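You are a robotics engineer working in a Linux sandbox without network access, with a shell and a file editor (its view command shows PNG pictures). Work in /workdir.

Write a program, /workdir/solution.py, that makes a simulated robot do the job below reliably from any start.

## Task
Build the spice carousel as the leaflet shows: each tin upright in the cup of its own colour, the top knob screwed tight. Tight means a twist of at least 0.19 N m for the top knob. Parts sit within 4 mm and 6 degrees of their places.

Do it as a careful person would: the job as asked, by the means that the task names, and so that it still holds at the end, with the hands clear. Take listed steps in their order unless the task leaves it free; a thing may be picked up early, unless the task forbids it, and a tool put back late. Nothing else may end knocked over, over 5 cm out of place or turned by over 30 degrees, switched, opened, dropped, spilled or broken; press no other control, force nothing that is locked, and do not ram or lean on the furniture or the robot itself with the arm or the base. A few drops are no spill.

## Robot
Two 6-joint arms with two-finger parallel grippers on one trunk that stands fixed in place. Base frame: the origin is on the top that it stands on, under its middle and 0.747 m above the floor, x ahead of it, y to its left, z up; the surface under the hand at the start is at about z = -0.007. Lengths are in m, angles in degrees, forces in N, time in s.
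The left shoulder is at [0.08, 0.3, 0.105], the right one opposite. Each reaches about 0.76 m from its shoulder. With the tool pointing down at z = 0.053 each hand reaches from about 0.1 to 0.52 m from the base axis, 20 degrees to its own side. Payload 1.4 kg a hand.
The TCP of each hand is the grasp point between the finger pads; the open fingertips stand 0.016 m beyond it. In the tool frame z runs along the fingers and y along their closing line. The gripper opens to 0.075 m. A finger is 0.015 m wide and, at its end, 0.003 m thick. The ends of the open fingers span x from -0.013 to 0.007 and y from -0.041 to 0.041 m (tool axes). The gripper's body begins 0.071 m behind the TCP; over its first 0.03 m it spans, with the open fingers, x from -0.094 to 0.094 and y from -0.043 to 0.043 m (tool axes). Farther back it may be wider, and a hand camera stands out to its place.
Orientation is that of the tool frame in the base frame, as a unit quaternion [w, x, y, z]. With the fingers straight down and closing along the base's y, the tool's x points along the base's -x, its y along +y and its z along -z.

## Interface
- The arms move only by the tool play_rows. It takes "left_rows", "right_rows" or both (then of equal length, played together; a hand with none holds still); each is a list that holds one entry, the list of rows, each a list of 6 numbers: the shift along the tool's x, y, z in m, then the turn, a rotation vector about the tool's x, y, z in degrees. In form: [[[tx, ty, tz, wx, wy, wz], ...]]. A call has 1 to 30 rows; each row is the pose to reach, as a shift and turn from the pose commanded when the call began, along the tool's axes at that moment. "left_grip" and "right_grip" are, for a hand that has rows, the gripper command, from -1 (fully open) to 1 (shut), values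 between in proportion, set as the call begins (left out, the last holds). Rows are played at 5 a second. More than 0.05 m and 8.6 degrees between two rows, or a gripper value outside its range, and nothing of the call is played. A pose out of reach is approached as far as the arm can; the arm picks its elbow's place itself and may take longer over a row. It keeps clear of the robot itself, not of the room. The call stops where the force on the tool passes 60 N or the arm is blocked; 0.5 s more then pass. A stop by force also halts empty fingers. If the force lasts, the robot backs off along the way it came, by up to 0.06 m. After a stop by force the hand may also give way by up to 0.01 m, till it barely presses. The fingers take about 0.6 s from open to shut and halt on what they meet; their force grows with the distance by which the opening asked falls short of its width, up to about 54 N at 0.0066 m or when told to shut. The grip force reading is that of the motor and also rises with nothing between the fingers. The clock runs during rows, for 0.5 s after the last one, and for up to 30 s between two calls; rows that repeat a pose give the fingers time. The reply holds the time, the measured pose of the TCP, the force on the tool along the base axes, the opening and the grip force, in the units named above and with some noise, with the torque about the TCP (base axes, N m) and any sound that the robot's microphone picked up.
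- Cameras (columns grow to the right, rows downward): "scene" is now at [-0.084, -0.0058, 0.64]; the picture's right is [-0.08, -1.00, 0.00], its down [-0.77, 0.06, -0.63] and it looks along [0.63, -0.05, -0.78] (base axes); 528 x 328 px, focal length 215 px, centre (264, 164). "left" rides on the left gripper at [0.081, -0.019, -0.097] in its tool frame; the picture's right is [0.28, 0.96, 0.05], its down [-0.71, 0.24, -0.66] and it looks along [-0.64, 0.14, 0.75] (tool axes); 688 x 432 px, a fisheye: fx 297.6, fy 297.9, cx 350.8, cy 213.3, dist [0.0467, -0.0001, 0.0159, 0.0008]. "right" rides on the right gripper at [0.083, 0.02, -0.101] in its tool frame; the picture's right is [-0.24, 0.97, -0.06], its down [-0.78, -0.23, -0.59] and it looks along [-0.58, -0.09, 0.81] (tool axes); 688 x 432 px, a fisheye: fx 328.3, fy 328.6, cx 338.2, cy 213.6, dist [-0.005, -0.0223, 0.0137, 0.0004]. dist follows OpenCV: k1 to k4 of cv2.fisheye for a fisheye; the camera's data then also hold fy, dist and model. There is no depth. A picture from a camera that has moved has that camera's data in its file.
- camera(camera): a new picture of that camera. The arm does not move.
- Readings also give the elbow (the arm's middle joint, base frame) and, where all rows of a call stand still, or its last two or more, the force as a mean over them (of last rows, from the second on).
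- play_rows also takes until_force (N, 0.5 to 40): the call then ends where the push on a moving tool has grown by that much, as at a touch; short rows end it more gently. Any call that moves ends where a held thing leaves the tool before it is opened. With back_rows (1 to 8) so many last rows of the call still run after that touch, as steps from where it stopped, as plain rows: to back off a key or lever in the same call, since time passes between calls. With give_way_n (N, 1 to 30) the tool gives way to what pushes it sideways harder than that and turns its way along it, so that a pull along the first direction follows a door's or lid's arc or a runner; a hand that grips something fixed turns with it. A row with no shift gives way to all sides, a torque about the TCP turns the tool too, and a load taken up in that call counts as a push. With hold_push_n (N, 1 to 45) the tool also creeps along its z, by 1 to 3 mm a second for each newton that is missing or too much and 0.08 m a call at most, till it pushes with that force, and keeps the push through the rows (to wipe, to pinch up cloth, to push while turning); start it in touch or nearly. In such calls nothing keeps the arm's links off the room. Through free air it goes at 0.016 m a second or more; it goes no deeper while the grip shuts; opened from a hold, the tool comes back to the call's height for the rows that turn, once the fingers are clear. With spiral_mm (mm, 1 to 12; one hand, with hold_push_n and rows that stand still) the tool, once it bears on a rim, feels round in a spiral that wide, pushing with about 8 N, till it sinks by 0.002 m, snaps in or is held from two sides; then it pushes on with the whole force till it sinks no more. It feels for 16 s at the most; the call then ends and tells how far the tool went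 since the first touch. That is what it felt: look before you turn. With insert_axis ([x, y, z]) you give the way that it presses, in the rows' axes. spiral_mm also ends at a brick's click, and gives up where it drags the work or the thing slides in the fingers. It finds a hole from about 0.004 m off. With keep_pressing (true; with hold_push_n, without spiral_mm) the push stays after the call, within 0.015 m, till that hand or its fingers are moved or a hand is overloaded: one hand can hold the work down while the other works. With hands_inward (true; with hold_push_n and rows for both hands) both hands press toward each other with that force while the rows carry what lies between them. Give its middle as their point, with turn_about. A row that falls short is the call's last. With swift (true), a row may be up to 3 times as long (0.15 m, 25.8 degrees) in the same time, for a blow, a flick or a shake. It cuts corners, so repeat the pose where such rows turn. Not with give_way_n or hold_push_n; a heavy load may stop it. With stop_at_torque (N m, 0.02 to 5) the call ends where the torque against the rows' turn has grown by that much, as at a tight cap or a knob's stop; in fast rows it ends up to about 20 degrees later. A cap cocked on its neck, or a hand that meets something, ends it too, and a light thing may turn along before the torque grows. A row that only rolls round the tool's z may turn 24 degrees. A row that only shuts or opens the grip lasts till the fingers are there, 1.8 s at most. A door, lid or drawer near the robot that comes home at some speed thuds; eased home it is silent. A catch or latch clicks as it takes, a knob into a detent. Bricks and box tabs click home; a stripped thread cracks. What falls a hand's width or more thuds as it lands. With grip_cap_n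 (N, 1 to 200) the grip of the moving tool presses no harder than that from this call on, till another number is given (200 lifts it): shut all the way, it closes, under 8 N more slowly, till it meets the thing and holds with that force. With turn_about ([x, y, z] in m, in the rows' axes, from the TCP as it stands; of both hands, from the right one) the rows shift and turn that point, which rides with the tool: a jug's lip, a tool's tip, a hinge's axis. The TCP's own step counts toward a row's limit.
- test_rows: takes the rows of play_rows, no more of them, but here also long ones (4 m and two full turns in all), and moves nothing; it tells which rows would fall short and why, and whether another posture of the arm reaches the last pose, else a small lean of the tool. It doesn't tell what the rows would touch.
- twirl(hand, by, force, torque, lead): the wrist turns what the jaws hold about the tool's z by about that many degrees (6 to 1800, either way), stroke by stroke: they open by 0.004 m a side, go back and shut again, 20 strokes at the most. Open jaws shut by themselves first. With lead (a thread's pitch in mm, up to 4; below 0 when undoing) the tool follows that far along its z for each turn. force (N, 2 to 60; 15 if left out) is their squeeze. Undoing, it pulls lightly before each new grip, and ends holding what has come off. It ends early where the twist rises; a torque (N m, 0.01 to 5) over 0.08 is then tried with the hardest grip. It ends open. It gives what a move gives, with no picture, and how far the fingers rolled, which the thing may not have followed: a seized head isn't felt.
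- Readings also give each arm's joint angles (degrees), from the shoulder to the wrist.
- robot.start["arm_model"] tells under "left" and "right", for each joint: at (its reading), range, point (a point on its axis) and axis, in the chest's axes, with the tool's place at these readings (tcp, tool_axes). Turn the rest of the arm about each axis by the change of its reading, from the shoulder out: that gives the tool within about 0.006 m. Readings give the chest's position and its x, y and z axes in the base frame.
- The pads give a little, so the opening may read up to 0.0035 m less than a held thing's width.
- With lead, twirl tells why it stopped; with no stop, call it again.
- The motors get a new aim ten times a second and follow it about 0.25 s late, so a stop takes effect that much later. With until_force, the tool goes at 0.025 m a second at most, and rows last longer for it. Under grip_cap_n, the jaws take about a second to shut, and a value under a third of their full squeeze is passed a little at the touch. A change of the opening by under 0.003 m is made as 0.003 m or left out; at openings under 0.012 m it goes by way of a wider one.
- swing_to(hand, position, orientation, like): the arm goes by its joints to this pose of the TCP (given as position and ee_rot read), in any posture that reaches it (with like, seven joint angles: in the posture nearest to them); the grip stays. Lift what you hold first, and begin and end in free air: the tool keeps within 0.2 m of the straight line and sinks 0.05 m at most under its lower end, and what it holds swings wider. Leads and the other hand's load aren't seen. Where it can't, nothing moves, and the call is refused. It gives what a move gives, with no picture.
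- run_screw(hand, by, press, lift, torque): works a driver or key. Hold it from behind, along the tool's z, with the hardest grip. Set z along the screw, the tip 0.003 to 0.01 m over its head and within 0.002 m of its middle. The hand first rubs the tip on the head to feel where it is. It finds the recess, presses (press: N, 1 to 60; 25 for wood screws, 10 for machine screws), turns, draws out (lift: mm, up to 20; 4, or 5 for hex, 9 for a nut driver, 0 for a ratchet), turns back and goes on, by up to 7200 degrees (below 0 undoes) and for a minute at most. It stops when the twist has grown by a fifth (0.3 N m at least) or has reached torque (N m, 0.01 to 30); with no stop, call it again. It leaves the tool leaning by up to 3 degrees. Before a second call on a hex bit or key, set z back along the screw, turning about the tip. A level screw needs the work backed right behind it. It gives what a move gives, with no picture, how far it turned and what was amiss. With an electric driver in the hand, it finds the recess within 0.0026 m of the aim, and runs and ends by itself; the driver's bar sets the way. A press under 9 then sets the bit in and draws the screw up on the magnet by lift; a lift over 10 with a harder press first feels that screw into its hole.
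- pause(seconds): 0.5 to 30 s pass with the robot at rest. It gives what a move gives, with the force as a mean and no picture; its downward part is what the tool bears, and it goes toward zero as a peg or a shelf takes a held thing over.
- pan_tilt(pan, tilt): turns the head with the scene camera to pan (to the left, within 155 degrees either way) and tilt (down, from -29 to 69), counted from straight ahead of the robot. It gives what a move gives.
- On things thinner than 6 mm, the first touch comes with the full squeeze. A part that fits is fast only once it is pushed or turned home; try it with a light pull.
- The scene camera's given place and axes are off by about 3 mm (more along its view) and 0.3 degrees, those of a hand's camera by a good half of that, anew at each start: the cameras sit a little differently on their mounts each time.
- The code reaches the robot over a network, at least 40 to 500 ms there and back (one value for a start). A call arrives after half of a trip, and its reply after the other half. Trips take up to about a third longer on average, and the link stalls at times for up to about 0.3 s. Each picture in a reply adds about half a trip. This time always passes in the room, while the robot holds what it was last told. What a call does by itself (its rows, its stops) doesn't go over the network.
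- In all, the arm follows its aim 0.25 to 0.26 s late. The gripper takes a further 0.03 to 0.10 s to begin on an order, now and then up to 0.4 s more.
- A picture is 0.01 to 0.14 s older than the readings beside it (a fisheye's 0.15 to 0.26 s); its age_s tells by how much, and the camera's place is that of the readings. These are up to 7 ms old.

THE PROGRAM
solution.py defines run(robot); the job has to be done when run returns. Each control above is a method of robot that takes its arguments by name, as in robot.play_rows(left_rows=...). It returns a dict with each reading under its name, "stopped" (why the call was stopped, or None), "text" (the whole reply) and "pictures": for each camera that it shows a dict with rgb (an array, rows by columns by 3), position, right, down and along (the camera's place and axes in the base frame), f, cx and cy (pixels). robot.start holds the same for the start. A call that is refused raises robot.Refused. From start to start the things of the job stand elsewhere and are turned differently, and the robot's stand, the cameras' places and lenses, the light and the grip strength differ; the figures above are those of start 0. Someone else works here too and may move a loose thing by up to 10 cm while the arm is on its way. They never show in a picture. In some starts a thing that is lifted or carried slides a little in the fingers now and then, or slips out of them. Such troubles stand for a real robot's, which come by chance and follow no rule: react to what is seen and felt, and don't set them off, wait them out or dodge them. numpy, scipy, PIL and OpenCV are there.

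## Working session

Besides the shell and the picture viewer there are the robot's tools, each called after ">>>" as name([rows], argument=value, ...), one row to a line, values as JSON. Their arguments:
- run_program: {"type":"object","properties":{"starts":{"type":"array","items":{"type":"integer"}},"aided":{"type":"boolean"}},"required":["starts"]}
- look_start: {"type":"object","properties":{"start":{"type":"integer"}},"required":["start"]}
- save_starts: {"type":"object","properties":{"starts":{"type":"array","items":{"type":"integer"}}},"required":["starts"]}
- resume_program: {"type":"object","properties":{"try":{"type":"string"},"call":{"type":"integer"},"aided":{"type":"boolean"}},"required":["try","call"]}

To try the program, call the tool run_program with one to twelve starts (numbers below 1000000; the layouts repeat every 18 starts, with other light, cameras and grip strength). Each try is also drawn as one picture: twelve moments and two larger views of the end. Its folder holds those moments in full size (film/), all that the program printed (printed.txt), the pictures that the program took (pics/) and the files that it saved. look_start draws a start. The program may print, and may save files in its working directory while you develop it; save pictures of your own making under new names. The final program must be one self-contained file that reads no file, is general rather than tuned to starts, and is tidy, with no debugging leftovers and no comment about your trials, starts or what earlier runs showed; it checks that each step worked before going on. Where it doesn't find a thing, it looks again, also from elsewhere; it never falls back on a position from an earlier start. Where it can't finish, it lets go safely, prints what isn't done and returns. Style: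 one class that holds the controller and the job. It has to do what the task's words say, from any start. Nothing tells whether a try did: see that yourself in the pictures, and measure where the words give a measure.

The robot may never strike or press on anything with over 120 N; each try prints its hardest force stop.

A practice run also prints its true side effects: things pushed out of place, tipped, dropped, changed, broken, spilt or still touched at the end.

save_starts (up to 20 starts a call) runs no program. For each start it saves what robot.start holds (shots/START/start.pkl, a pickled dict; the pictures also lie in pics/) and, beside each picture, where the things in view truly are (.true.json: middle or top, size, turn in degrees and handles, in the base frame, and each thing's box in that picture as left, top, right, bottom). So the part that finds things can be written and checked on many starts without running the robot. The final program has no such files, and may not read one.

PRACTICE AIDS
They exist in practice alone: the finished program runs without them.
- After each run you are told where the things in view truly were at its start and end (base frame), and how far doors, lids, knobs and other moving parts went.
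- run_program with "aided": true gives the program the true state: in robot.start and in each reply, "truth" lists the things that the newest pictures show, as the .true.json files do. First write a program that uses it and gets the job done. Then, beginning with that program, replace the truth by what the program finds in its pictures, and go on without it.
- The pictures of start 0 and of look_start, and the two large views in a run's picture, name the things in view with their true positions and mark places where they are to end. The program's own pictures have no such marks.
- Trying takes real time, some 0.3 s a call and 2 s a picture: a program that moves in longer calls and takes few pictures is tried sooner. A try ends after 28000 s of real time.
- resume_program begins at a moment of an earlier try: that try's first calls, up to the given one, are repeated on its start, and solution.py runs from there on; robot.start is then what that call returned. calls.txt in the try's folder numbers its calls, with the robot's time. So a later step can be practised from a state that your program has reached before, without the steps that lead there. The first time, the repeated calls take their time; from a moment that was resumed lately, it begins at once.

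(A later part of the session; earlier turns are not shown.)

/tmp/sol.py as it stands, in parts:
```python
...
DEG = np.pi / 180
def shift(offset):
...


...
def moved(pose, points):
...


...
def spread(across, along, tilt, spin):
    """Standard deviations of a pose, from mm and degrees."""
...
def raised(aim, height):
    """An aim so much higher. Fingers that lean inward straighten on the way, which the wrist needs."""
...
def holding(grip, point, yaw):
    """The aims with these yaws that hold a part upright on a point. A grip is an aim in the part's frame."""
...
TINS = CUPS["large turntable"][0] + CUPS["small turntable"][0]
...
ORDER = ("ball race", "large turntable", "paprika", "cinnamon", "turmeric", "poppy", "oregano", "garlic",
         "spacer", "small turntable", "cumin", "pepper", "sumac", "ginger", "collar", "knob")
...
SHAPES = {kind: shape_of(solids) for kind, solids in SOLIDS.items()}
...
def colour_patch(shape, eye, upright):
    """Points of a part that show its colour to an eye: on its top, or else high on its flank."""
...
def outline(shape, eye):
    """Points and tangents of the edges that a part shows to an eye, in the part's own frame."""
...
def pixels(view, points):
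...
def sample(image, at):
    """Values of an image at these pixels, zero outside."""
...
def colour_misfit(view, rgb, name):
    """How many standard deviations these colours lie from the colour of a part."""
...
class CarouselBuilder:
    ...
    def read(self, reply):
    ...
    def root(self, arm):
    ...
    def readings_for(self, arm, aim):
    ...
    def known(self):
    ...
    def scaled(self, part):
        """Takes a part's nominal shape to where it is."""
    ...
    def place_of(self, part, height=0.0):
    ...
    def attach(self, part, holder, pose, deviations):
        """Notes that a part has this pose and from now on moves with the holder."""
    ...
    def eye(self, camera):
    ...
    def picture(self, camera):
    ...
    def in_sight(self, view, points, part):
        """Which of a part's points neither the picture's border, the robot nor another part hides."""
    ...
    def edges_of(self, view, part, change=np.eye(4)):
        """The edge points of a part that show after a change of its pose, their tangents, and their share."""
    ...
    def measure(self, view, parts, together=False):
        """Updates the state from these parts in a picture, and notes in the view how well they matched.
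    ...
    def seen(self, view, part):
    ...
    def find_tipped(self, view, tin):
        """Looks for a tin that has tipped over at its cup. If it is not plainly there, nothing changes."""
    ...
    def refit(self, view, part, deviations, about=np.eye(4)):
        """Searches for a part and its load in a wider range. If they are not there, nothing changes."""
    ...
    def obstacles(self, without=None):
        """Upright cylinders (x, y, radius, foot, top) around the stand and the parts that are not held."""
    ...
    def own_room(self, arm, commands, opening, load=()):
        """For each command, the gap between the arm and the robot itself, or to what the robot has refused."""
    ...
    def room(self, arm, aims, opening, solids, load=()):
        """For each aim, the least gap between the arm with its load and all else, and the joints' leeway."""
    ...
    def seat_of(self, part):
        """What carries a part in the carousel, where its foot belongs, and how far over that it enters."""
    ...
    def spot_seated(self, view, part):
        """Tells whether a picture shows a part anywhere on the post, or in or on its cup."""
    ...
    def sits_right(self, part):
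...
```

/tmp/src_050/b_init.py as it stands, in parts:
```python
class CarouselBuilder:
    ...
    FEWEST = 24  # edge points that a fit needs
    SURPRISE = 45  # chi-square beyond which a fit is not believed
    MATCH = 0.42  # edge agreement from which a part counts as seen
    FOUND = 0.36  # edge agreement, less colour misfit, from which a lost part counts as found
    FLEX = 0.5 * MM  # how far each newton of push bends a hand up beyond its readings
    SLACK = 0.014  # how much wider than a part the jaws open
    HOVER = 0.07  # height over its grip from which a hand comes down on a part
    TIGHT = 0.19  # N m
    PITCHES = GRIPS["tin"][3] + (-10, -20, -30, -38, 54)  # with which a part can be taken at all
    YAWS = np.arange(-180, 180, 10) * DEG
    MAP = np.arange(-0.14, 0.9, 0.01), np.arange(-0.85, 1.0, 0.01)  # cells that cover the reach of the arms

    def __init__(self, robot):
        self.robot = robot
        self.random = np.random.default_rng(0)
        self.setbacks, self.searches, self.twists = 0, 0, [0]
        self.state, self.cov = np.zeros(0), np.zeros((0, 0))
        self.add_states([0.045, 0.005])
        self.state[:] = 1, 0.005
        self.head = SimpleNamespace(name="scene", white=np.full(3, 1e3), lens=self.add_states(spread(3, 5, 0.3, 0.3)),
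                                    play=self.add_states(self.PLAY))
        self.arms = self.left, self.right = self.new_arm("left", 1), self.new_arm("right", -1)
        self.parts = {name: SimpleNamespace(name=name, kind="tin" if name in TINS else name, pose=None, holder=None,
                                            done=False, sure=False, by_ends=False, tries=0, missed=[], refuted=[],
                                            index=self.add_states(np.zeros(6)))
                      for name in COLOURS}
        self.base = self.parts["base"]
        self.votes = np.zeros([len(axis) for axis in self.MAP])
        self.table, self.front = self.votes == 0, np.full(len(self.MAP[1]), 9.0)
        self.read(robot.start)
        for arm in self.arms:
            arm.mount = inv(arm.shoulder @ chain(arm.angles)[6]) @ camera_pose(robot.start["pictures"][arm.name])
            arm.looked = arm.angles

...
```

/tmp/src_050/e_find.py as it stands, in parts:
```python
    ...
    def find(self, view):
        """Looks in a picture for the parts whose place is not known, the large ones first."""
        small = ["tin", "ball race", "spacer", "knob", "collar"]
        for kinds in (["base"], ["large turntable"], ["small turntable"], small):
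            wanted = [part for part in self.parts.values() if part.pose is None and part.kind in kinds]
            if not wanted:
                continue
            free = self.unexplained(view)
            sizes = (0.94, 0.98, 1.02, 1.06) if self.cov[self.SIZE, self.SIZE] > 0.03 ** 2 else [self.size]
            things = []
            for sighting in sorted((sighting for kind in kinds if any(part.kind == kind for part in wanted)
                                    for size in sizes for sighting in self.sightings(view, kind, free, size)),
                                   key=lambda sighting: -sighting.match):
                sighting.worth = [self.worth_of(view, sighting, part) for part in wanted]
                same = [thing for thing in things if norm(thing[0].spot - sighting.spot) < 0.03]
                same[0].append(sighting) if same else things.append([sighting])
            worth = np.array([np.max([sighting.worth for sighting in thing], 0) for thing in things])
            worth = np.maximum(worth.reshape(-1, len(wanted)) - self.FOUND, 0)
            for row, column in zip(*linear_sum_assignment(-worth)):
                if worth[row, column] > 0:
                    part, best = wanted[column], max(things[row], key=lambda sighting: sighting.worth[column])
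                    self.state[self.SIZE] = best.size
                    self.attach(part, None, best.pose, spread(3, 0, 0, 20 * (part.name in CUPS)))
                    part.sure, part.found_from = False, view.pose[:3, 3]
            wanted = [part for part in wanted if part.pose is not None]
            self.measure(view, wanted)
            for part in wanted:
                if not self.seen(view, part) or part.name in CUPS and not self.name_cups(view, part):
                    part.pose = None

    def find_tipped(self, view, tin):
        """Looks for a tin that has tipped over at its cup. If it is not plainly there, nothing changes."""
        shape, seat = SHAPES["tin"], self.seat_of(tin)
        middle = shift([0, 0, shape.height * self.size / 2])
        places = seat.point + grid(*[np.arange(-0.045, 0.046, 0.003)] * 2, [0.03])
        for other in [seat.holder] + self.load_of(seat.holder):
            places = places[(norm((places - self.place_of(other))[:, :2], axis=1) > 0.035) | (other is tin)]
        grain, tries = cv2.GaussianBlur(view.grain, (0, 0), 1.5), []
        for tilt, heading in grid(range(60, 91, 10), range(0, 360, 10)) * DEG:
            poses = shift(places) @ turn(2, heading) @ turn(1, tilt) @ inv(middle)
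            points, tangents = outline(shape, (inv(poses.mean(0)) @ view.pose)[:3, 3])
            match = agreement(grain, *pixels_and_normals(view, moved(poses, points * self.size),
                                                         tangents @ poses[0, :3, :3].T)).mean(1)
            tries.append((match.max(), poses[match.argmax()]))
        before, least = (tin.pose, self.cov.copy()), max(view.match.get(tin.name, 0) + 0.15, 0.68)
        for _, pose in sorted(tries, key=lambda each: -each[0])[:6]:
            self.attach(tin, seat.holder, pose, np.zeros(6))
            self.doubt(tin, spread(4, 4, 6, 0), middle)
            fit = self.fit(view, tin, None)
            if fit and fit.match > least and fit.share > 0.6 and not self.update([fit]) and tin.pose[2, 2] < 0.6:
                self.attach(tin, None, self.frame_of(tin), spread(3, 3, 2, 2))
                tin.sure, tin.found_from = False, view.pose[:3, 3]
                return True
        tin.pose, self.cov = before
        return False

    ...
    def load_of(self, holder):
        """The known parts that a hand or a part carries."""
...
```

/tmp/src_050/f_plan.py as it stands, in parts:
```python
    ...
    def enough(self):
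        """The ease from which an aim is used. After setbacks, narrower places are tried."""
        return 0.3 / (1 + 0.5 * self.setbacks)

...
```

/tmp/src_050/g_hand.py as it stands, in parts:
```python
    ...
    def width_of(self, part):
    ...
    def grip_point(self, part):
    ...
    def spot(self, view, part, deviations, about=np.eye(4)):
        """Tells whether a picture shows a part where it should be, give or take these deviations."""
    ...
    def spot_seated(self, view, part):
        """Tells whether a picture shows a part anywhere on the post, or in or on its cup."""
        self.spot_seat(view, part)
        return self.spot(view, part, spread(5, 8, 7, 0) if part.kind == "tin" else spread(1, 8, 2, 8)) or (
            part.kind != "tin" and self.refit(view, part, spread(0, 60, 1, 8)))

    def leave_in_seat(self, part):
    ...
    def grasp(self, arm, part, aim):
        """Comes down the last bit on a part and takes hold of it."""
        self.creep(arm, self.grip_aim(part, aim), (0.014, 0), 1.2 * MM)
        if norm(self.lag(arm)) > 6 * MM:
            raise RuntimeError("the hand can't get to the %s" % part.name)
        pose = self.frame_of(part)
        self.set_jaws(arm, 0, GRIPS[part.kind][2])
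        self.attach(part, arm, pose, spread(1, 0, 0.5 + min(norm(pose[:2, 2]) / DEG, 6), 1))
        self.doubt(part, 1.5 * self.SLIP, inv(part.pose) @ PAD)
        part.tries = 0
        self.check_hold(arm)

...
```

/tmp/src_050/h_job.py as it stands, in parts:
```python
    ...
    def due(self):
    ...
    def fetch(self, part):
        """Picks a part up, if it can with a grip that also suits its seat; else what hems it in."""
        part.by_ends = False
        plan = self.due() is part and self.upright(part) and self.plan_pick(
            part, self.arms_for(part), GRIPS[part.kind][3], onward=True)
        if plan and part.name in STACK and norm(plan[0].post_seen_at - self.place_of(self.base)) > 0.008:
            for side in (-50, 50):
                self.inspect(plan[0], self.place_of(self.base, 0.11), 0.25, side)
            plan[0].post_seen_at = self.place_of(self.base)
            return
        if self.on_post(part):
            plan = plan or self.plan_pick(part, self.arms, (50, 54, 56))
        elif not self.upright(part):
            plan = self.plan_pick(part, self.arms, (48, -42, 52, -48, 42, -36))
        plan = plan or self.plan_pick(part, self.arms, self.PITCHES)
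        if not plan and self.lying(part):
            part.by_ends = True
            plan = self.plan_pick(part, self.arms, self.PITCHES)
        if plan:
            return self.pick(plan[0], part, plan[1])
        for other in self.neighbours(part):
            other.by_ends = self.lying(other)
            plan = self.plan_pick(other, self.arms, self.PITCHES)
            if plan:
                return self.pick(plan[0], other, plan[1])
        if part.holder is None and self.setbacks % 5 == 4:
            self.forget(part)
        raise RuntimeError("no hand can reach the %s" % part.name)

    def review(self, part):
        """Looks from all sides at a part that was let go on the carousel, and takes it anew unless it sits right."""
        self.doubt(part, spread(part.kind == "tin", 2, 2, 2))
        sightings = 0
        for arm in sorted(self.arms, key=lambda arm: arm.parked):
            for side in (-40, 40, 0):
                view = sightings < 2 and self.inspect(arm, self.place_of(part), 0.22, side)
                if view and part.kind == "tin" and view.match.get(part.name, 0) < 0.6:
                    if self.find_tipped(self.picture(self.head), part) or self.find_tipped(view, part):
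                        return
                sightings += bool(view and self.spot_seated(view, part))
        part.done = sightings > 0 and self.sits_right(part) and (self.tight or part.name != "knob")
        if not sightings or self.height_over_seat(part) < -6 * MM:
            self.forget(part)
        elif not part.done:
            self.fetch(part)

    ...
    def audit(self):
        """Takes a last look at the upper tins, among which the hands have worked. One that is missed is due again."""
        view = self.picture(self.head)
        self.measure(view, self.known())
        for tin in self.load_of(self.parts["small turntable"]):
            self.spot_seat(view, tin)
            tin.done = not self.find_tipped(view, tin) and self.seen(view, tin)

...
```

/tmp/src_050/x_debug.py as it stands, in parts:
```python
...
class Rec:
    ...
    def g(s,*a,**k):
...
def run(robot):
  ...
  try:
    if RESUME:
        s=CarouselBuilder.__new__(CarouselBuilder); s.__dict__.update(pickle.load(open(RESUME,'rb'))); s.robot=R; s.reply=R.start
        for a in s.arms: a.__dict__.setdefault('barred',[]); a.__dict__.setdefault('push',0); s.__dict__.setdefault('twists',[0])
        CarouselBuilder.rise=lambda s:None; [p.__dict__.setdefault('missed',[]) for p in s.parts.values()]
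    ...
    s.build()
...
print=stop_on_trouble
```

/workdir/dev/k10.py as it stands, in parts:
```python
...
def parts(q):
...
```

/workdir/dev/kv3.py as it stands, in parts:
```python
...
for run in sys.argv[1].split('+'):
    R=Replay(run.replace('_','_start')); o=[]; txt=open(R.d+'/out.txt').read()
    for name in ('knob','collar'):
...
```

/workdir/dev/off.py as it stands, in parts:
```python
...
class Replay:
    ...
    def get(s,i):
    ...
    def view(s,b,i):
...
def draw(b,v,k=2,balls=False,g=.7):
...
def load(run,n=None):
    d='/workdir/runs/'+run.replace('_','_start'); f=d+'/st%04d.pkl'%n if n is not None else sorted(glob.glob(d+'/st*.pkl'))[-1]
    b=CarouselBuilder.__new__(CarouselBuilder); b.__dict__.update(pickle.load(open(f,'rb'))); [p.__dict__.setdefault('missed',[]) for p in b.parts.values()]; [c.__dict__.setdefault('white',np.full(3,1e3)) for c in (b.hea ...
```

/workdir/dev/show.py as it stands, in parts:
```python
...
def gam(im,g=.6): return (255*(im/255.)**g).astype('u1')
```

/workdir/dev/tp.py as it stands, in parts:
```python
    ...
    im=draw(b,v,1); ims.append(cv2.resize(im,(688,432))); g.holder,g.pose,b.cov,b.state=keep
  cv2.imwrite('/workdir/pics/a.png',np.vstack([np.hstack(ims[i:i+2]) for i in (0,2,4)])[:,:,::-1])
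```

```bash
cd /workdir/dev; cat > au2.py <<'EOF'
from off import *
ims=[]
for run in sys.argv[1:]:
    R=Replay(run.replace('_','_start')); o=open(R.d+'/out.txt').read(); import re
    i=int(re.search(r'(\d+) +\d+  audit',o)[1]); n=max(k for k in (int(f[-8:-4]) for f in glob.glob(R.d+'/st*.pkl')) if k<i)
    b=load(run,n); b.robot=R; v=R.view(b,i); b.measure(v,b.known())
    fit0=b.fit; L=[]
    def fit(*a):
        f=fit0(*a); f and L.append((round(float(f.match),2),round(float(f.share),2))); return f
    b.fit=fit; out=[]
    for t in TINS[6:]:
        L.clear(); r=b.find_tipped(v,b.parts[t]); out.append('%s %.2f %s %s'%(t[:3],v.match.get(t,-1),'TIP'*r,max([l for l in L if l[1]>.6],default=0)))
    print(run,*out,sep=' | ')
    if any('TIP' in x for x in out):
        x,y=(pixels(v,b.place_of(b.base,.15))*6).astype(int); ims.append(np.vstack([im[y-200:y+200,x-250:x+250] for im in (draw(b,v,6),cv2.resize(gam(v.rgb,.7),None,fx=6,fy=6,interpolation=cv2.INTER_CUBIC))]))
if ims: cv2.imwrite('/workdir/pics/a.png',np.hstack(ims)[:,:,::-1])
EOF
OMP_NUM_THREADS=1 python au2.py 048_136 050_144 050_145 050_146 050_147 050_148 050_149 050_150 050_151 050_154 050_159
```

```text
048_136 | cum 0.70  (0.8, 0.69) | sum 0.71  (0.81, 1.0) | pep 0.58  (0.62, 1.0) | gin 0.48 TIP (0.7, 1.0)
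050_144 | cum 0.70  (0.77, 1.0) | sum 0.54 TIP (0.8, 0.72) | pep 0.65  (0.79, 1.0) | gin 0.85  (0.86, 0.86)
050_145 | cum 0.73  (0.86, 0.81) | sum 0.66  (0.64, 0.86) | pep 0.65  (0.74, 0.94) | gin 0.79  (0.76, 1.0)
050_146 | cum 0.73  (0.84, 0.83) | sum 0.40 TIP (0.8, 0.67) | pep 0.61  (0.75, 1.0) | gin 0.74  (0.82, 0.94)
050_147 | cum 0.67  (0.81, 1.0) | sum 0.59  (0.76, 0.72) | pep 0.63  (0.83, 1.0) | gin 0.69  (0.79, 1.0)
050_148 | cum 0.72  (0.78, 1.0) | sum 0.54  (0.57, 0.69) | pep 0.71  (0.8, 1.0) | gin 0.83  (0.84, 1.0)
050_149 | cum 0.67  (0.83, 0.95) | sum 0.68  (0.54, 0.75) | pep 0.64  (0.77, 0.94) | gin 0.82  (0.7, 1.0)
050_150 | cum 0.68  (0.81, 0.83) | sum 0.79  (0.83, 1.0) | pep 0.72  (0.65, 1.0) | gin 0.66  (0.6, 1.0)
050_151 | cum 0.75  (0.82, 1.0) | sum 0.77  (0.82, 0.97) | pep 0.72  (0.83, 0.78) | gin 0.83  (0.62, 0.92)
050_154 | cum 0.72  (0.83, 0.65) | sum 0.70  (0.75, 1.0) | pep 0.63  (0.51, 1.0) | gin 0.80  (0.63, 0.9)
050_159 | cum 0.63  (0.77, 0.97) | sum 0.66  (0.75, 0.81) | pep 0.60  (0.7, 0.83) | gin 0.80  (0.8, 0.94)
```

View /workdir/pics/a.png

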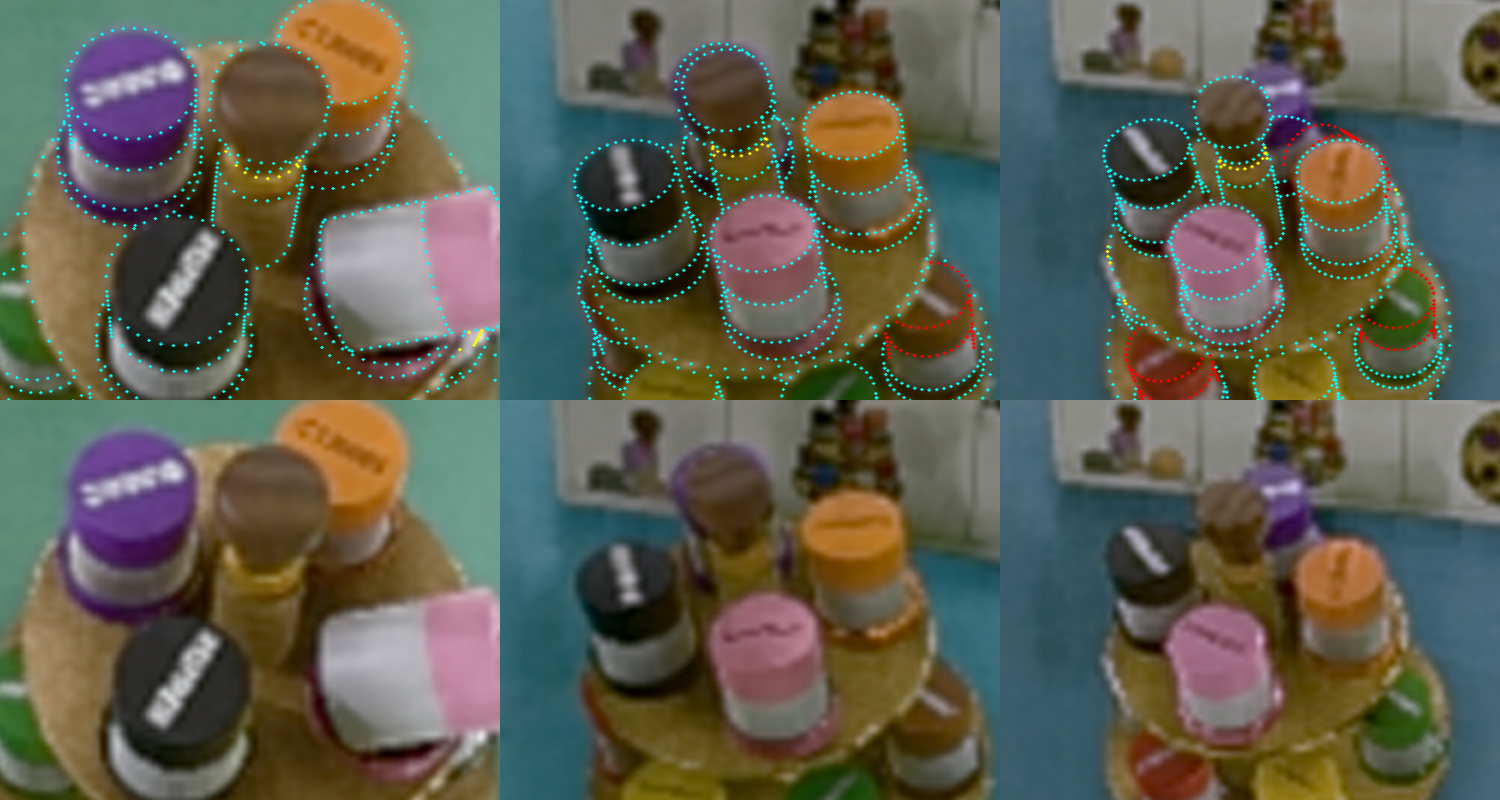

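```bash
cd /workdir && python - <<'EOF'
def sub(f,a,b):
    s=open(f).read(); assert s.count(a)==1,(f,a,s.count(a)); open(f,'w').write(s.replace(a,b))
sub('src/h_job.py','''                if view and part.kind == "tin" and view.match.get(part.name, 0) < 0.6:
                    if self.find_tipped(self.picture(self.head), part) or self.find_tipped(view, part):
                        return
''','''                if view and part.kind == "tin" and not self.seen(view, part) and self.find_tipped(view, part):
                    return
''')
sub('src/h_job.py',"tin.done = not self.find_tipped(view, tin) and self.seen(view, tin)","tin.done = view.match.get(tin.name, 0) > 1.25 * self.MATCH")
sub('src/e_find.py','''            points, tangents = outline(shape, (inv(poses.mean(0)) @ view.pose)[:3, 3])
''','''            eye = (inv(poses.mean(0)) @ view.pose)[:3, 3]
            points, tangents = outline(shape, eye)
''')
sub('src/e_find.py',"tries.append((match.max(), poses[match.argmax()]))","tries.append((match.max() * (abs(eye[2]) < 0.85 * norm(eye)), poses[match.argmax()]))")
sub('src/e_find.py',"before, least = (tin.pose, self.cov.copy()), max(view.match.get(tin.name, 0) + 0.15, 0.68)","before = tin.pose, self.cov.copy()")
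sub('src/e_find.py',"fit.match > least","fit.match > 0.7")
sub('src/e_find.py',"Looks for a tin that has tipped over at its cup. If it is not plainly there, nothing changes.","Looks for a tin that has tipped over at its cup. Unless its flank shows plainly, nothing changes.")
EOF
cd dev; cat > fp.py <<'EOF'
from off import *
import copy
for run in sys.argv[1:]:
    R=Replay(run.replace('_','_start')); sts=sorted(int(f[-8:-4]) for f in glob.glob(R.d+'/st*.pkl')); last=None
    for n in sts:
        b=load(run,n); due=b.due().name
        if due==last or ORDER.index(due)<2: last=due; continue
        last=due; i=[i for i in R.cams if i<=n][-1]
        if R.log[i][1]['camera']=='scene' or n-i>5: continue
        for t in TINS:
            b=load(run,n); b.robot=R; p=b.parts[t]; s=b.seat_of(p)
            if not s.holder.done or (b.parts['small turntable'].done and t in TINS[:6]): continue
            there=p.done
            if not there: b.attach(p,s.holder,shift(s.point),spread(1,2,2,2))
            v=R.view(b,i); sh=b.edges_of(v,p)[2]
            if sh<.6: continue
            b.measure(v,[s.holder]+b.load_of(s.holder)); m0=v.match.get(t,-1)
            keep=p.holder,p.pose,b.cov.copy(),b.state.copy(); tip=b.find_tipped(v,p); p.holder,p.pose,b.cov,b.state=keep
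            r=b.spot_seated(v,p); e=(inv(b.scaled(p))@v.pose)[:3,3]; P=moved(b.scaled(p),colour_patch(SHAPES['tin'],e,False)); ok=b.in_sight(v,P,p)
            cm=colour_misfit(v,np.median(sample(v.rgb,pixels(v,P[ok])),0),t) if ok.sum()>5 else -1
            print(run,n,t,'THERE' if there else 'EMPTY','%.2f'%m0,'TIP' if tip else '-','SPOT' if r else '-','%.2f'%v.match.get(t,-1),'RIGHT' if r and b.sits_right(p) else '-','%.1f'%cm,flush=True)
EOF
(OMP_NUM_THREADS=1 timeout 500 python fp.py 050_144 050_145 050_146 050_147 050_148 > /tmp/a1.txt 2>&1 & OMP_NUM_THREADS=1 timeout 500 python fp.py 050_149 050_150 050_151 050_154 050_159 > /tmp/a2.txt 2>&1; wait); cat /tmp/a[12].txt | awk '{print $4,$6,$7,$9}' | sort | uniq -c; grep -h "EMPTY.*\(SPOT\|TIP\)" /tmp/a[12].txt | head -30; grep -h THERE /tmp/a[12].txt | sort -k8 -n | head -12;  grep -h THERE /tmp/a[12].txt | sort -k10 -n | tail -8
```

```text
     95 EMPTY - - -
     57 EMPTY - SPOT -
    207 THERE - SPOT RIGHT
      1 THERE TIP SPOT RIGHT
050_144 238 oregano EMPTY 0.23 - SPOT 0.48 - 6.9
050_144 238 poppy EMPTY 0.27 - SPOT 0.42 - 5.9
050_144 268 cinnamon EMPTY 0.26 - SPOT 0.51 - 2.7
050_144 268 poppy EMPTY 0.13 - SPOT 0.47 - -1.0
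050_144 297 poppy EMPTY 0.02 - SPOT 0.55 - 6.1
050_144 324 oregano EMPTY 0.63 - SPOT 0.63 - -1.0
050_144 324 poppy EMPTY 0.21 - SPOT 0.45 - 4.2
050_144 324 garlic EMPTY 0.18 - SPOT 0.45 - -1.0
050_144 561 pepper EMPTY 0.02 - SPOT 0.54 - 5.3
050_144 616 ginger EMPTY 0.23 - SPOT 0.47 - 7.9
050_145 281 poppy EMPTY 0.25 - SPOT 0.44 - 3.6
050_145 308 garlic EMPTY 0.11 - SPOT 0.53 - 6.6
050_145 337 garlic EMPTY 0.35 - SPOT 0.47 - 1.8
050_145 478 ginger EMPTY 0.19 - SPOT 0.55 - 8.5
050_146 296 turmeric EMPTY 0.29 - SPOT 0.43 - -1.0
050_146 296 oregano EMPTY 0.16 - SPOT 0.55 - 4.6
050_146 296 cinnamon EMPTY 0.06 - SPOT 0.48 - 5.1
050_146 296 poppy EMPTY 0.22 - SPOT 0.45 - -1.0
050_146 327 poppy EMPTY 0.27 - SPOT 0.54 - 5.0
050_146 354 poppy EMPTY 0.10 - SPOT 0.56 - 7.1
050_146 384 garlic EMPTY 0.52 - SPOT 0.52 - -1.0
050_146 413 garlic EMPTY 0.16 - SPOT 0.56 - 14.5
050_146 567 pepper EMPTY 0.19 - SPOT 0.48 - 4.7
050_147 233 turmeric EMPTY 0.20 - SPOT 0.68 - -1.0
050_147 264 poppy EMPTY 0.12 - SPOT 0.51 - -1.0
050_147 264 garlic EMPTY 0.17 - SPOT 0.44 - 13.9
050_147 294 oregano EMPTY 0.11 - SPOT 0.53 - 6.0
050_147 347 garlic EMPTY 0.08 - SPOT 0.50 - 13.5
050_147 488 ginger EMPTY 0.15 - SPOT 0.52 - 5.8
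050_148 318 garlic EMPTY 0.20 - SPOT 0.44 - 8.3
050_147 323 cinnamon THERE 0.52 - SPOT 0.52 RIGHT 3.2
050_150 254 paprika THERE 0.56 - SPOT 0.56 RIGHT 2.1
050_150 416 cinnamon THERE 0.57 - SPOT 0.57 RIGHT 3.6
050_145 570 cumin THERE 0.61 - SPOT 0.61 RIGHT 1.3
050_146 592 cumin THERE 0.61 - SPOT 0.61 RIGHT 2.6
050_154 598 pepper THERE 0.61 - SPOT 0.61 RIGHT 1.7
050_150 593 ginger THERE 0.62 - SPOT 0.62 RIGHT -1.0
050_151 400 poppy THERE 0.62 - SPOT 0.62 RIGHT 3.6
050_150 294 poppy THERE 0.63 - SPOT 0.63 RIGHT 2.8
050_159 257 cinnamon THERE 0.63 - SPOT 0.63 RIGHT -1.0
050_145 570 pepper THERE 0.64 - SPOT 0.64 RIGHT 5.1
050_147 518 pepper THERE 0.64 - SPOT 0.64 RIGHT 3.7
050_145 409 garlic THERE 0.76 - SPOT 0.76 RIGHT 5.6
050_148 542 sumac THERE 0.75 - SPOT 0.75 RIGHT 5.8
050_144 526 garlic THERE 0.75 - SPOT 0.75 RIGHT 5.9
050_154 542 sumac THERE 0.84 - SPOT 0.84 RIGHT 5.9
050_147 542 sumac THERE 0.76 - SPOT 0.76 RIGHT 6.0
050_150 619 ginger THERE 0.82 - SPOT 0.82 RIGHT 6.0
050_151 521 pepper THERE 0.69 - SPOT 0.69 RIGHT 6.5
050_150 416 garlic THERE 0.74 - SPOT 0.74 RIGHT 8.1
```

```bash
cd /workdir && python - <<'EOF'
def sub(f,a,b):
    s=open(f).read(); assert s.count(a)==1,(f,a,s.count(a)); open(f,'w').write(s.replace(a,b))
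sub('src/g_hand.py','''        return self.spot(view, part, spread(5, 8, 7, 0) if part.kind == "tin" else spread(1, 8, 2, 8)) or (
            part.kind != "tin" and self.refit(view, part, spread(0, 60, 1, 8)))
''','''        if part.kind != "tin":
            return self.spot(view, part, spread(1, 8, 2, 8)) or self.refit(view, part, spread(0, 60, 1, 8))
        # An empty cup looks a little like a tin that sits askew.
        return self.spot(view, part, spread(5, 8, 7, 0)) and (self.sits_right(part) or view.match[part.name] > 0.58)
''')
EOF
grep -n "find_tipped\|1.25 \* self.MATCH" src/*.py | cut -c1-140; head -50 runs/050_start146/out.txt | grep -v " base " | cut -c1-120; cd dev; cat > r2.py <<'EOF'
from off import *
for run,n in (('050_146',112),('042_110',None)):
    if n is None:
        for f in sorted(glob.glob('/workdir/runs/042_start110/st*.pkl')):
            b=load(run,int(f[-8:-4]))
            if b.parts['ball race'].sure: break
    else: b=load(run,n)
    p=b.parts['ball race']; a=b.left; pt=b.grip_point(p)-[0,0,.013]; print(run,pt,b.root(a)[:3,3]); res=[]
    for pitch in range(-50,56,4):
        aims=holding(np.array([0,0,.013,0,pitch*DEG,0]),pt,np.arange(-180,180,4)*DEG); H=np.array([0,.03,.07])
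        A=raised(aims,H[:,None]).reshape(-1,6); g,l=b.room(a,A,b.width_of(p)+b.SLACK,b.obstacles(p)); ang=b.readings_for(a,A); o=b.own_room(a,ang,b.width_of(p)+b.SLACK)
        e=np.minimum(g/.016,l/(12*DEG)).reshape(3,-1); k=e.min(0).argmax()
        res.append((e.min(0)[k],pitch,aims[k,3]/DEG,g.reshape(3,-1)[:,k]*1000,o.reshape(3,-1)[:,k]*1000,l.reshape(3,-1)[:,k]/DEG,ang[k]/DEG))
    for r in sorted(res,key=lambda r:-r[0])[:7]: print('%.2f p%d y%.0f'%r[:3],*[x.round(0) for x in r[3:]])
EOF
OMP_NUM_THREADS=1 python r2.py; grep -h "pick left ball" ../runs/*start{20,38,56,110}/out.txt | cut -c1-80
```

```text
src/e_find.py:108:    def find_tipped(self, view, tin):
src/h_job.py:131:                if view and part.kind == "tin" and not self.seen(view, part) and self.find_tipped(view, part):
src/h_job.py:218:            tin.done = view.match.get(tin.name, 0) > 1.25 * self.MATCH
src/x_debug.py:69:hook('find_tipped',None,lambda s,r,v,p:say(s,'  tipped',v.camera.name,r,terr(s,p),'%.0f'%(np.arccos(s.frame_of(p)[2,2])/DE
   4    8 STEP ball race size 1.000 cpu 0
  10   28   find scene unknown []
  15   38  inspect right (303 -34 0)
  20   50   together right paprika True 0.68
  20   50  inspect right (379 -133 0)
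  24   57  inspect right (167 44 0)
  28   64  inspect left (303 34 0)
  35   90   together left paprika True 0.75
  35   90  inspect left (197 -33 0)
  39   97  inspect left (392 162 0)
  47  115 STEP ball race size 1.017 cpu 7
  47  115  confirm large turntable E(5.0 6.9 0.2)t0
  47  115  inspect left (308 614 0)
  51  125   sure True
  51  125 STEP ball race size 1.017 cpu 7
  51  125  confirm ball race E(3.9 5.2 -0.2)t0
  51  125  inspect left (143 363 0)
  51  125  inspect left (143 363 0)
  51  125  inspect right (143 363 0)
  58  152   sure True
  58  152 STEP ball race size 1.016 cpu 8
Trying again: no hand can reach the ball race
  58  152 STEP ball race size 1.016 cpu 8
Trying again: no hand can reach the ball race
  58  152 STEP ball race size 1.016 cpu 8
Trying again: no hand can reach the ball race
  58  152 STEP ball race size 1.016 cpu 9
Trying again: no hand can reach the ball race
  58  152 STEP ball race size 1.016 cpu 9
  58  152  forget ball race (143 363 0)
Trying again: no hand can reach the ball race
  58  152 STEP ball race size 1.016 cpu 9
  70  180 STEP ball race size 1.016 cpu 10
  70  180  confirm ball race E(3.9 5.0 -0.3)t0
  70  180  inspect left (143 363 0)
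  70  180  inspect left (143 363 0)
  70  180  inspect right (143 363 0)
050_146 [0.143 0.362 0.   ] [0.065 0.308 0.112]
0.16 p-42 y40 [4. 3. 3.] [4. 3. 3.] [18. 13.  5.] [38. 23. 39. 70. -1.  1.]
0.07 p-26 y-24 [1. 2. 1.] [1. 2. 1.] [27. 19.  9.] [ 2. -0. 54. 61. 11. 27.]
0.04 p-46 y32 [4. 3. 1.] [8. 3. 1.] [16. 11.  4.] [33. 27. 36. 72.  1.  4.]
0.04 p-38 y-32 [1. 5. 1.] [1. 5. 1.] [25. 18.  8.] [-6. 12. 50. 63. 16. 24.]
0.02 p-18 y-20 [0. 1. 1.] [0. 1. 1.] [29. 21. 10.] [ 7. -9. 56. 59.  8. 29.]
0.02 p-30 y-28 [2. 4. 0.] [2. 4. 0.] [27. 19.  9.] [-1.  3. 53. 61. 13. 27.]
0.01 p-34 y-28 [0. 3. 1.] [0. 3. 1.] [26. 18.  8.] [-2.  8. 51. 62. 14. 25.]
042_110 [0.145 0.359 0.   ] [0.066 0.305 0.111]
0.41 p-42 y-24 [ 7. 12.  7.] [ 7. 12.  7.] [22. 15.  6.] [-1. 18. 46. 66. 15. 20.]
0.37 p-38 y-24 [ 6. 12.  6.] [ 6. 12.  6.] [23. 16.  7.] [-0. 13. 47. 65. 14. 22.]
0.32 p-34 y-24 [ 7. 12.  5.] [ 7. 12.  5.] [24. 17.  7.] [ 1.  9. 49. 64. 13. 24.]
0.32 p-30 y-20 [5. 9. 6.] [5. 9. 6.] [25. 18.  8.] [ 4.  5. 50. 63. 12. 24.]
0.31 p-26 y-20 [6. 9. 5.] [6. 9. 5.] [26. 18.  9.] [ 5.  1. 52. 62. 11. 26.]
0.29 p-18 y-16 [7. 7. 5.] [7. 7. 5.] [28. 20. 10.] [10. -8. 55. 60.  8. 28.]
0.29 p-22 y-16 [5. 6. 6.] [5. 6. 6.] [27. 19.  9.] [ 9. -3. 53. 61.  9. 26.]
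  43   98  pick left ball race (141 359 12)(-30 -30 0)
  43   98  pick left ball race (141 360 12)(-30 -30 0)
  49  107  pick left ball race (141 360 12)(-30 -30 0)
  81  165  pick left ball race (200 350 12)(70 38 0)
 135  306  pick left ball race (516 238 12)(-10 32 0)
 150  340  pick left ball race (514 241 12)(-10 32 0)
 154  351  pick left ball race (512 230 12)(-20 38 0)
  43   91  pick left ball race (139 358 13)(24 -46 0)
  58  113  pick left ball race (139 358 13)(31 -46 0)
  73  135  pick left ball race (139 358 13)(-26 -46 0)
  88  154  pick left ball race (139 358 13)(29 -46 0)
 103  176  pick left ball race (139 358 13)(33 -46 0)
 118  198  pick left ball race (139 358 13)(32 -46 0)
 133  220  pick left ball race (139 359 13)(30 -46 0)
 148  239  pick left ball race (139 359 13)(-28 -46 0)
 162  257  pick left ball race (139 359 13)(39 -38 0)
 193  307  pick left ball race (202 369 13)(-39 32 0)
  58  143  pick left ball race (145 359 13)(-26 -38 0)
```

```bash
cd /workdir && python - <<'EOF'
def sub(f,a,b):
    s=open(f).read(); assert s.count(a)==1,(f,a,s.count(a)); open(f,'w').write(s.replace(a,b))
sub('src/b_init.py',"(-10, -20, -30, -38, 54)","(-10, -20, -30, -38, -43, 54)")
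sub('src/b_init.py',"self.setbacks, self.searches, self.twists = 0, 0, [0]","self.setbacks, self.searches, self.unreached, self.twists = 0, 0, 0, [0]")
sub('src/f_plan.py',"return 0.3 / (1 + 0.5 * self.setbacks)","return 0.3 / (1 + 0.5 * self.setbacks) - 0.01 * min(self.unreached, 12)")
sub('src/g_hand.py',"        part.tries = 0\n","        part.tries = self.unreached = 0\n")
sub('src/h_job.py','''        if part.holder is None and self.setbacks % 5 == 4:
''','''        self.unreached += 1
        if part.holder is None and self.unreached % 7 == 0:
''')
sub('src/x_debug.py',"s.__dict__.setdefault('twists',[0])","s.__dict__.setdefault('twists',[0]); s.__dict__.setdefault('unreached',0)")
EOF
grep -B62 "spacer catches" runs/050_start149/out.txt | cut -c1-150; for d in runs/050_*; do echo $d $(grep "on_thread" $d/out.txt | awk '{print $4}'); done
```

```text
 322  661   spot garlic 0.63 #72 E(1.0 1.2 2.7)t0 (-0 0 42)(-0 21 -0)
 329  670   creep 7 lag (-0.2 0.0 0.6) TRUE(-2.2 -1.5)t1
 329  670    h (16.1) depth (-4.6) lag (-0.2 0.0 0.6) F [0.3, -0.3, -0.3] (119 141 73)t1 (177 94 95)t0
 330  672    h (6.9) depth (4.7) lag (0.2 1.7 4.8) F [0.0, 0.5, -0.2] (120 143 64)t1 (177 94 95)t0
 331  674    h (0.5) depth (11.0) lag (0.4 1.5 5.6) F [0.2, 1.1, -0.1] (120 143 57)t1 (177 94 95)t0
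 334  676   spot garlic 0.81 #73 E(-1.5 -0.2 3.2)t0 off(-0.5 0.5 0.4)0.2
 335  678 STEP spacer size 0.986 cpu 26
 335  678  inspect right (176 95 108)
 339  684   base E(-1.3 0.7 3.4)t0 size 0.986
 339  684  inspect right (176 95 109)
 343  691   base E(-1.3 0.7 3.4)t0 size 0.986
 343  691 STEP spacer size 0.986 cpu 27
 343  691  pick right spacer (321 -88 46)(40 46 0)
 348  700   spot spacer 0.89 #79 E(-1.2 2.5 3.0)t0 
 354  710   held w (-0.8) lag (-1.0 -1.1 -6.9)
 354  710 STEP spacer size 0.986 cpu 28
 354  710  insert right spacer (176 95 111)(70 46 -0)
 358  716   spot spacer 0.85 #82 E(-2.0 -0.7 3.2)t0 (1 -0 46)(-0 46 -0)
 362  722   creep 4 lag (-0.1 0.4 -0.6) TRUE(-1.0 2.0)t0
 362  722    h (140.0) depth (-3.4) lag (-0.1 0.4 -0.6) F [-0.3, 0.1, 0.0] (176 96 227)t0 (177 94 95)t0
 363  724    h (127.0) depth (9.6) lag (-0.4 -0.0 -0.1) F [-0.1, 0.9, -0.4] (176 96 214)t0 (177 94 95)t0
 364  726    h (125.5) depth (11.1) lag (-0.6 -0.8 8.7) F [0.0, -2.1, 2.4] (176 95 213)t1 (177 94 95)t0
 364  726    wiggle (0.0 2.5) 0
 365  732    h (125.6) depth (11.1) lag (-0.1 -0.8 8.7) F [0.3, 0.3, 2.6] (176 95 213)t2 (177 94 95)t0
 365  732    wiggle (0.0 4.0) 0
 366  738    h (125.6) depth (11.0) lag (-0.1 -0.8 8.8) F [-0.6, -1.2, 4.5] (176 95 213)t1 (177 94 95)t0
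 366  738    wiggle (0.0 5.5) 0
 367  744    h (125.6) depth (11.0) lag (-0.4 -0.7 8.8) F [0.5, -0.2, 2.6] (176 95 213)t1 (177 94 95)t0
 368  745    h (125.5) depth (11.1) lag (-0.8 -0.8 11.8) F [-1.1, -1.4, 3.7] (176 95 213)t2 (177 94 95)t0
 368  745    wiggle (-8.7 0.0) 3
 369  751    h (125.1) depth (11.5) lag (0.9 -0.6 2.8) F [-0.1, -0.1, 4.6] (177 95 213)t1 (177 94 95)t0
 369  751    wiggle (0.2 2.0) 6
 370  757    h (124.3) depth (12.3) lag (0.7 -0.9 2.2) F [0.4, 0.5, 7.0] (177 95 213)t1 (177 94 95)t0
 370  757    wiggle (0.8 4.0) 9
 371  763    h (123.3) depth (13.3) lag (0.5 -1.2 2.0) F [-0.4, 0.5, 9.8] (178 95 213)t1 (177 94 95)t0
 371  763    wiggle (1.0 6.0) 12
 372  769    h (121.8) depth (14.8) lag (-0.2 -2.5 1.5) F [-1.1, -0.9, 13.6] (177 95 213)t1 (177 94 95)t0
 372  769    wiggle (1.5 6.0) 15
 373  774    h (121.0) depth (15.6) lag (-0.2 -3.7 2.1) F [-1.6, -0.3, 15.1] (177 95 213)t1 (177 94 95)t0
 373  774    wiggle (0.9 6.0) 18
 374  780    h (116.5) depth (20.1) lag (-0.1 -4.0 -1.4) F [-1.0, 0.0, 19.0] (178 95 213)t1 (177 94 95)t0
 374  780    wiggle (7.4 0.0) 21
 375  786    h (113.0) depth (23.6) lag (-0.3 -4.7 2.4) F [-1.3, -1.2, 22.1] (177 94 213)t2 (177 94 95)t0
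 375  786    wiggle (2.6 0.0) 21
 376  791    h (112.8) depth (23.8) lag (-0.5 -4.8 4.8) F [-2.6, -3.0, 22.7] (177 94 213)t2 (177 94 95)t0
 376  791    wiggle (-1.7 0.0) 21
 377  797    h (113.1) depth (23.5) lag (0.1 -3.9 3.5) F [-0.7, -1.1, 22.4] (177 94 213)t2 (177 94 95)t0
 377  797    wiggle (-0.5 2.0) 21
 378  803    h (113.0) depth (23.6) lag (0.2 -3.9 2.9) F [-0.8, -1.3, 21.7] (177 94 213)t2 (177 94 95)t0
 378  803    wiggle (0.2 4.0) 21
 379  808    h (113.0) depth (23.6) lag (0.2 -3.8 3.1) F [-2.0, -0.7, 21.5] (177 94 213)t2 (177 94 95)t0
 379  808    wiggle (-0.1 6.0) 21
 380  814    h (113.0) depth (23.6) lag (0.1 -3.4 3.0) F [-1.0, -0.4, 21.0] (177 95 213)t2 (177 94 95)t0
 380  814    wiggle (-0.0 6.0) 21
 381  819    h (113.0) depth (23.6) lag (0.2 -3.5 3.0) F [-0.7, -1.4, 21.7] (177 94 213)t1 (177 94 95)t0
 381  819    wiggle (0.0 6.0) 21
 382  825    h (113.0) depth (23.6) lag (0.3 -3.5 3.0) F [-0.7, -0.3, 21.1] (178 95 213)t1 (177 94 95)t0
 382  825    wiggle (-0.0 6.0) 21
 383  831    h (112.9) depth (23.7) lag (0.2 -3.5 2.9) F [-0.4, -0.5, 20.5] (177 95 213)t1 (177 94 95)t0
 383  831    wiggle (0.3 6.0) 21
 384  836    h (112.9) depth (23.7) lag (0.4 -3.4 3.1) F [-1.4, 0.0, 22.5] (177 95 213)t1 (177 94 95)t0
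 385  840    wiggle (-18.0 0.0) 0
Trying again: the spacer catches on its way down
runs/050_start144 True
runs/050_start145 True
runs/050_start146 True
runs/050_start147 True
runs/050_start148 True
runs/050_start149 True
runs/050_start150 True
runs/050_start151 True
runs/050_start154 True
runs/050_start159 True
```

```bash
cd /workdir; grep -n "unreached" src/*.py | cut -c1-130; grep -A12 "def wiggle" /tmp/src_043/g_hand.py | head -9; grep -B1 -A3 "self.wiggle(arm, part, sink" /tmp/src_043/g_hand.py; cat > dev/ledge.py <<'EOF'
import sys,re,glob
for d in sorted(glob.glob('/workdir/runs/%s*'%sys.argv[1])):
    o=open(d+'/out.txt').read(); out=[]
    for m in re.finditer(r' insert \w+ (ball race|large turntable|spacer|small turntable|collar)(.*?)(?=STEP|\Z)',o,re.S):
        z0=None; s=''; w=''; tight=0
        for l in m[2].split('\n'):
            a=re.search(r'wiggle \(\S+ (\S+).*\) (\d+)',l)
            if a: w='%s/%s'%(a[1].rstrip('0').rstrip('.') or 0,a[2])
            a=re.search(r'depth \((\S+)\).*?\] \(\S+ \S+ (\S+)\)',l)
            if a:
                if z0 is None: z0=float(a[2])+float(a[1]); dp=-4
                if w: 
                    if dp<3: s+=' ^'+w
                    elif dp<14: s+=' '+w
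                    else: tight=max(tight,int(w.split('/')[1]))
                dp=z0-float(a[2]); w=''
        if s or tight: out.append(m[1][:3]+':'+s+(' T%d'%tight if tight else ''))
    print(d[-3:],' | '.join(out))
EOF
python dev/ledge.py 050; echo; python dev/ledge.py 042
```

```text
src/b_init.py:23:        self.setbacks, self.searches, self.unreached, self.twists = 0, 0, 0, [0]
src/f_plan.py:81:        return 0.3 / (1 + 0.5 * self.setbacks) - 0.01 * min(self.unreached, 12)
src/g_hand.py:99:        part.tries = self.unreached = 0
src/h_job.py:120:        self.unreached += 1
src/h_job.py:121:        if part.holder is None and self.unreached % 7 == 0:
src/x_debug.py:82:        for a in s.arms: a.__dict__.setdefault('barred',[]); a.__dict__.setdefault('push',0); s.__dict__.setdefa
    def wiggle(self, arm, part, sink, sway):
        """Twists the held part to and fro about its axis, while it sinks and sways from side to side."""
        phase = np.linspace(0, 2 * np.pi, 49)
        axis = self.place_of(part)
        points = axis + np.outer(np.sin(phase), sway) - np.outer(np.minimum(phase / 4, 1), [0, 0, sink])
        aims = holding(arm.aim - np.r_[axis, 0, 0, 0], points, arm.aim[3] + 18 * DEG * np.sin(2 * phase))
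        gaps, _ = self.room(arm, aims, arm.opening, self.obstacles(part))
        aims = aims[gaps >= min(gaps[-1] - 0.002, 0.003)]
        gaps = self.own_room(arm, self.commands_for(arm, aims, arm.push), arm.opening)
                sink = np.clip(min(gain, left), 0, 0.012) + 3 * MM - self.lag(arm)[2]
                self.wiggle(arm, part, sink, ring(8)[3 * stalls % 8] * np.clip(stalls - 2, 0, 2) * 3.5 * MM)
            else:
                self.slide(arm, raised(arm.aim, -min(left + 2 * MM, 0.009, 0.012 - self.lag(arm)[2])), 0.25)
        except RuntimeError:
144 bal: 2.5/0 T6 | lar: 2.5/0 4/0 5.5/0 | sma: 2.5/0 4/0 5.5/0 | col: ^2.5/0 ^4/0 ^5.5/0 2.5/0 4/0 5.5/0 T3
145 bal: ^2.5/0 2.5/0 4/0 5.5/0 0/3 T6 | spa: 2.5/0 4/0 5.5/0 0/3 2/6 4/9 T6 | sma: 2.5/0
146 bal: 2.5/0 T3 | spa: T3 | sma: 2.5/0 4/0 | col: 2.5/0 4/0 5.5/0 0/3 2/6 4/9 T12
147 bal: ^2.5/0 ^4/0 ^5.5/0 ^2.5/0 ^4/0 ^5.5/0 2.5/0 4/0 5.5/0 0/3 T21 | lar: 2.5/0 | spa: T3
148 bal: 2.5/0 4/0 T3 | lar: 2.5/0 | spa: 2.5/0 4/0 T3
149 bal: T9 | lar: 2.5/0 4/0 5.5/0 T3 | spa: 2.5/0 4/0 5.5/0 0/3 2/6 4/9 6/12 6/15 6/18 0/21 0/21 0/21 2/21 4/21 6/21 6/21 6/21 6/21 6/21 | spa: 2.5/0 4/0 5.5/0 0/3 2/6 T3 | col: 2.5/0 4/0
150 bal: 2.5/0 4/0 5.5/0 T3 | lar: T3 | spa: ^2.5/0 ^4/0 ^5.5/0 ^2.5/0 ^4/0 ^5.5/0 2.5/0 T3 | sma: ^2.5/0 2.5/0 4/0 5.5/0 | col: 2.5/0
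151 bal: T3 | sma: 2.5/0 4/0 5.5/0 0/3 2/6 4/9 T6 | col: 2.5/0 4/0 5.5/0 0/3 2/6 T6
154 bal: 2.5/0 4/0 5.5/0 | spa: 2.5/0 4/0 5.5/0 0/3 T3 | sma: 2.5/0 4/0 5.5/0 T3 | col: 2.5/0
159 bal: 2.5/0 4/0 5.5/0 T18 | lar: ^2.5/0 2.5/0 4/0 5.5/0 0/3 2/6 4/9 6/12 T9 | spa: 2.5/0 | sma: 2.5/0

105 
106 
107 
108 
109 
110 
111 
114 
```

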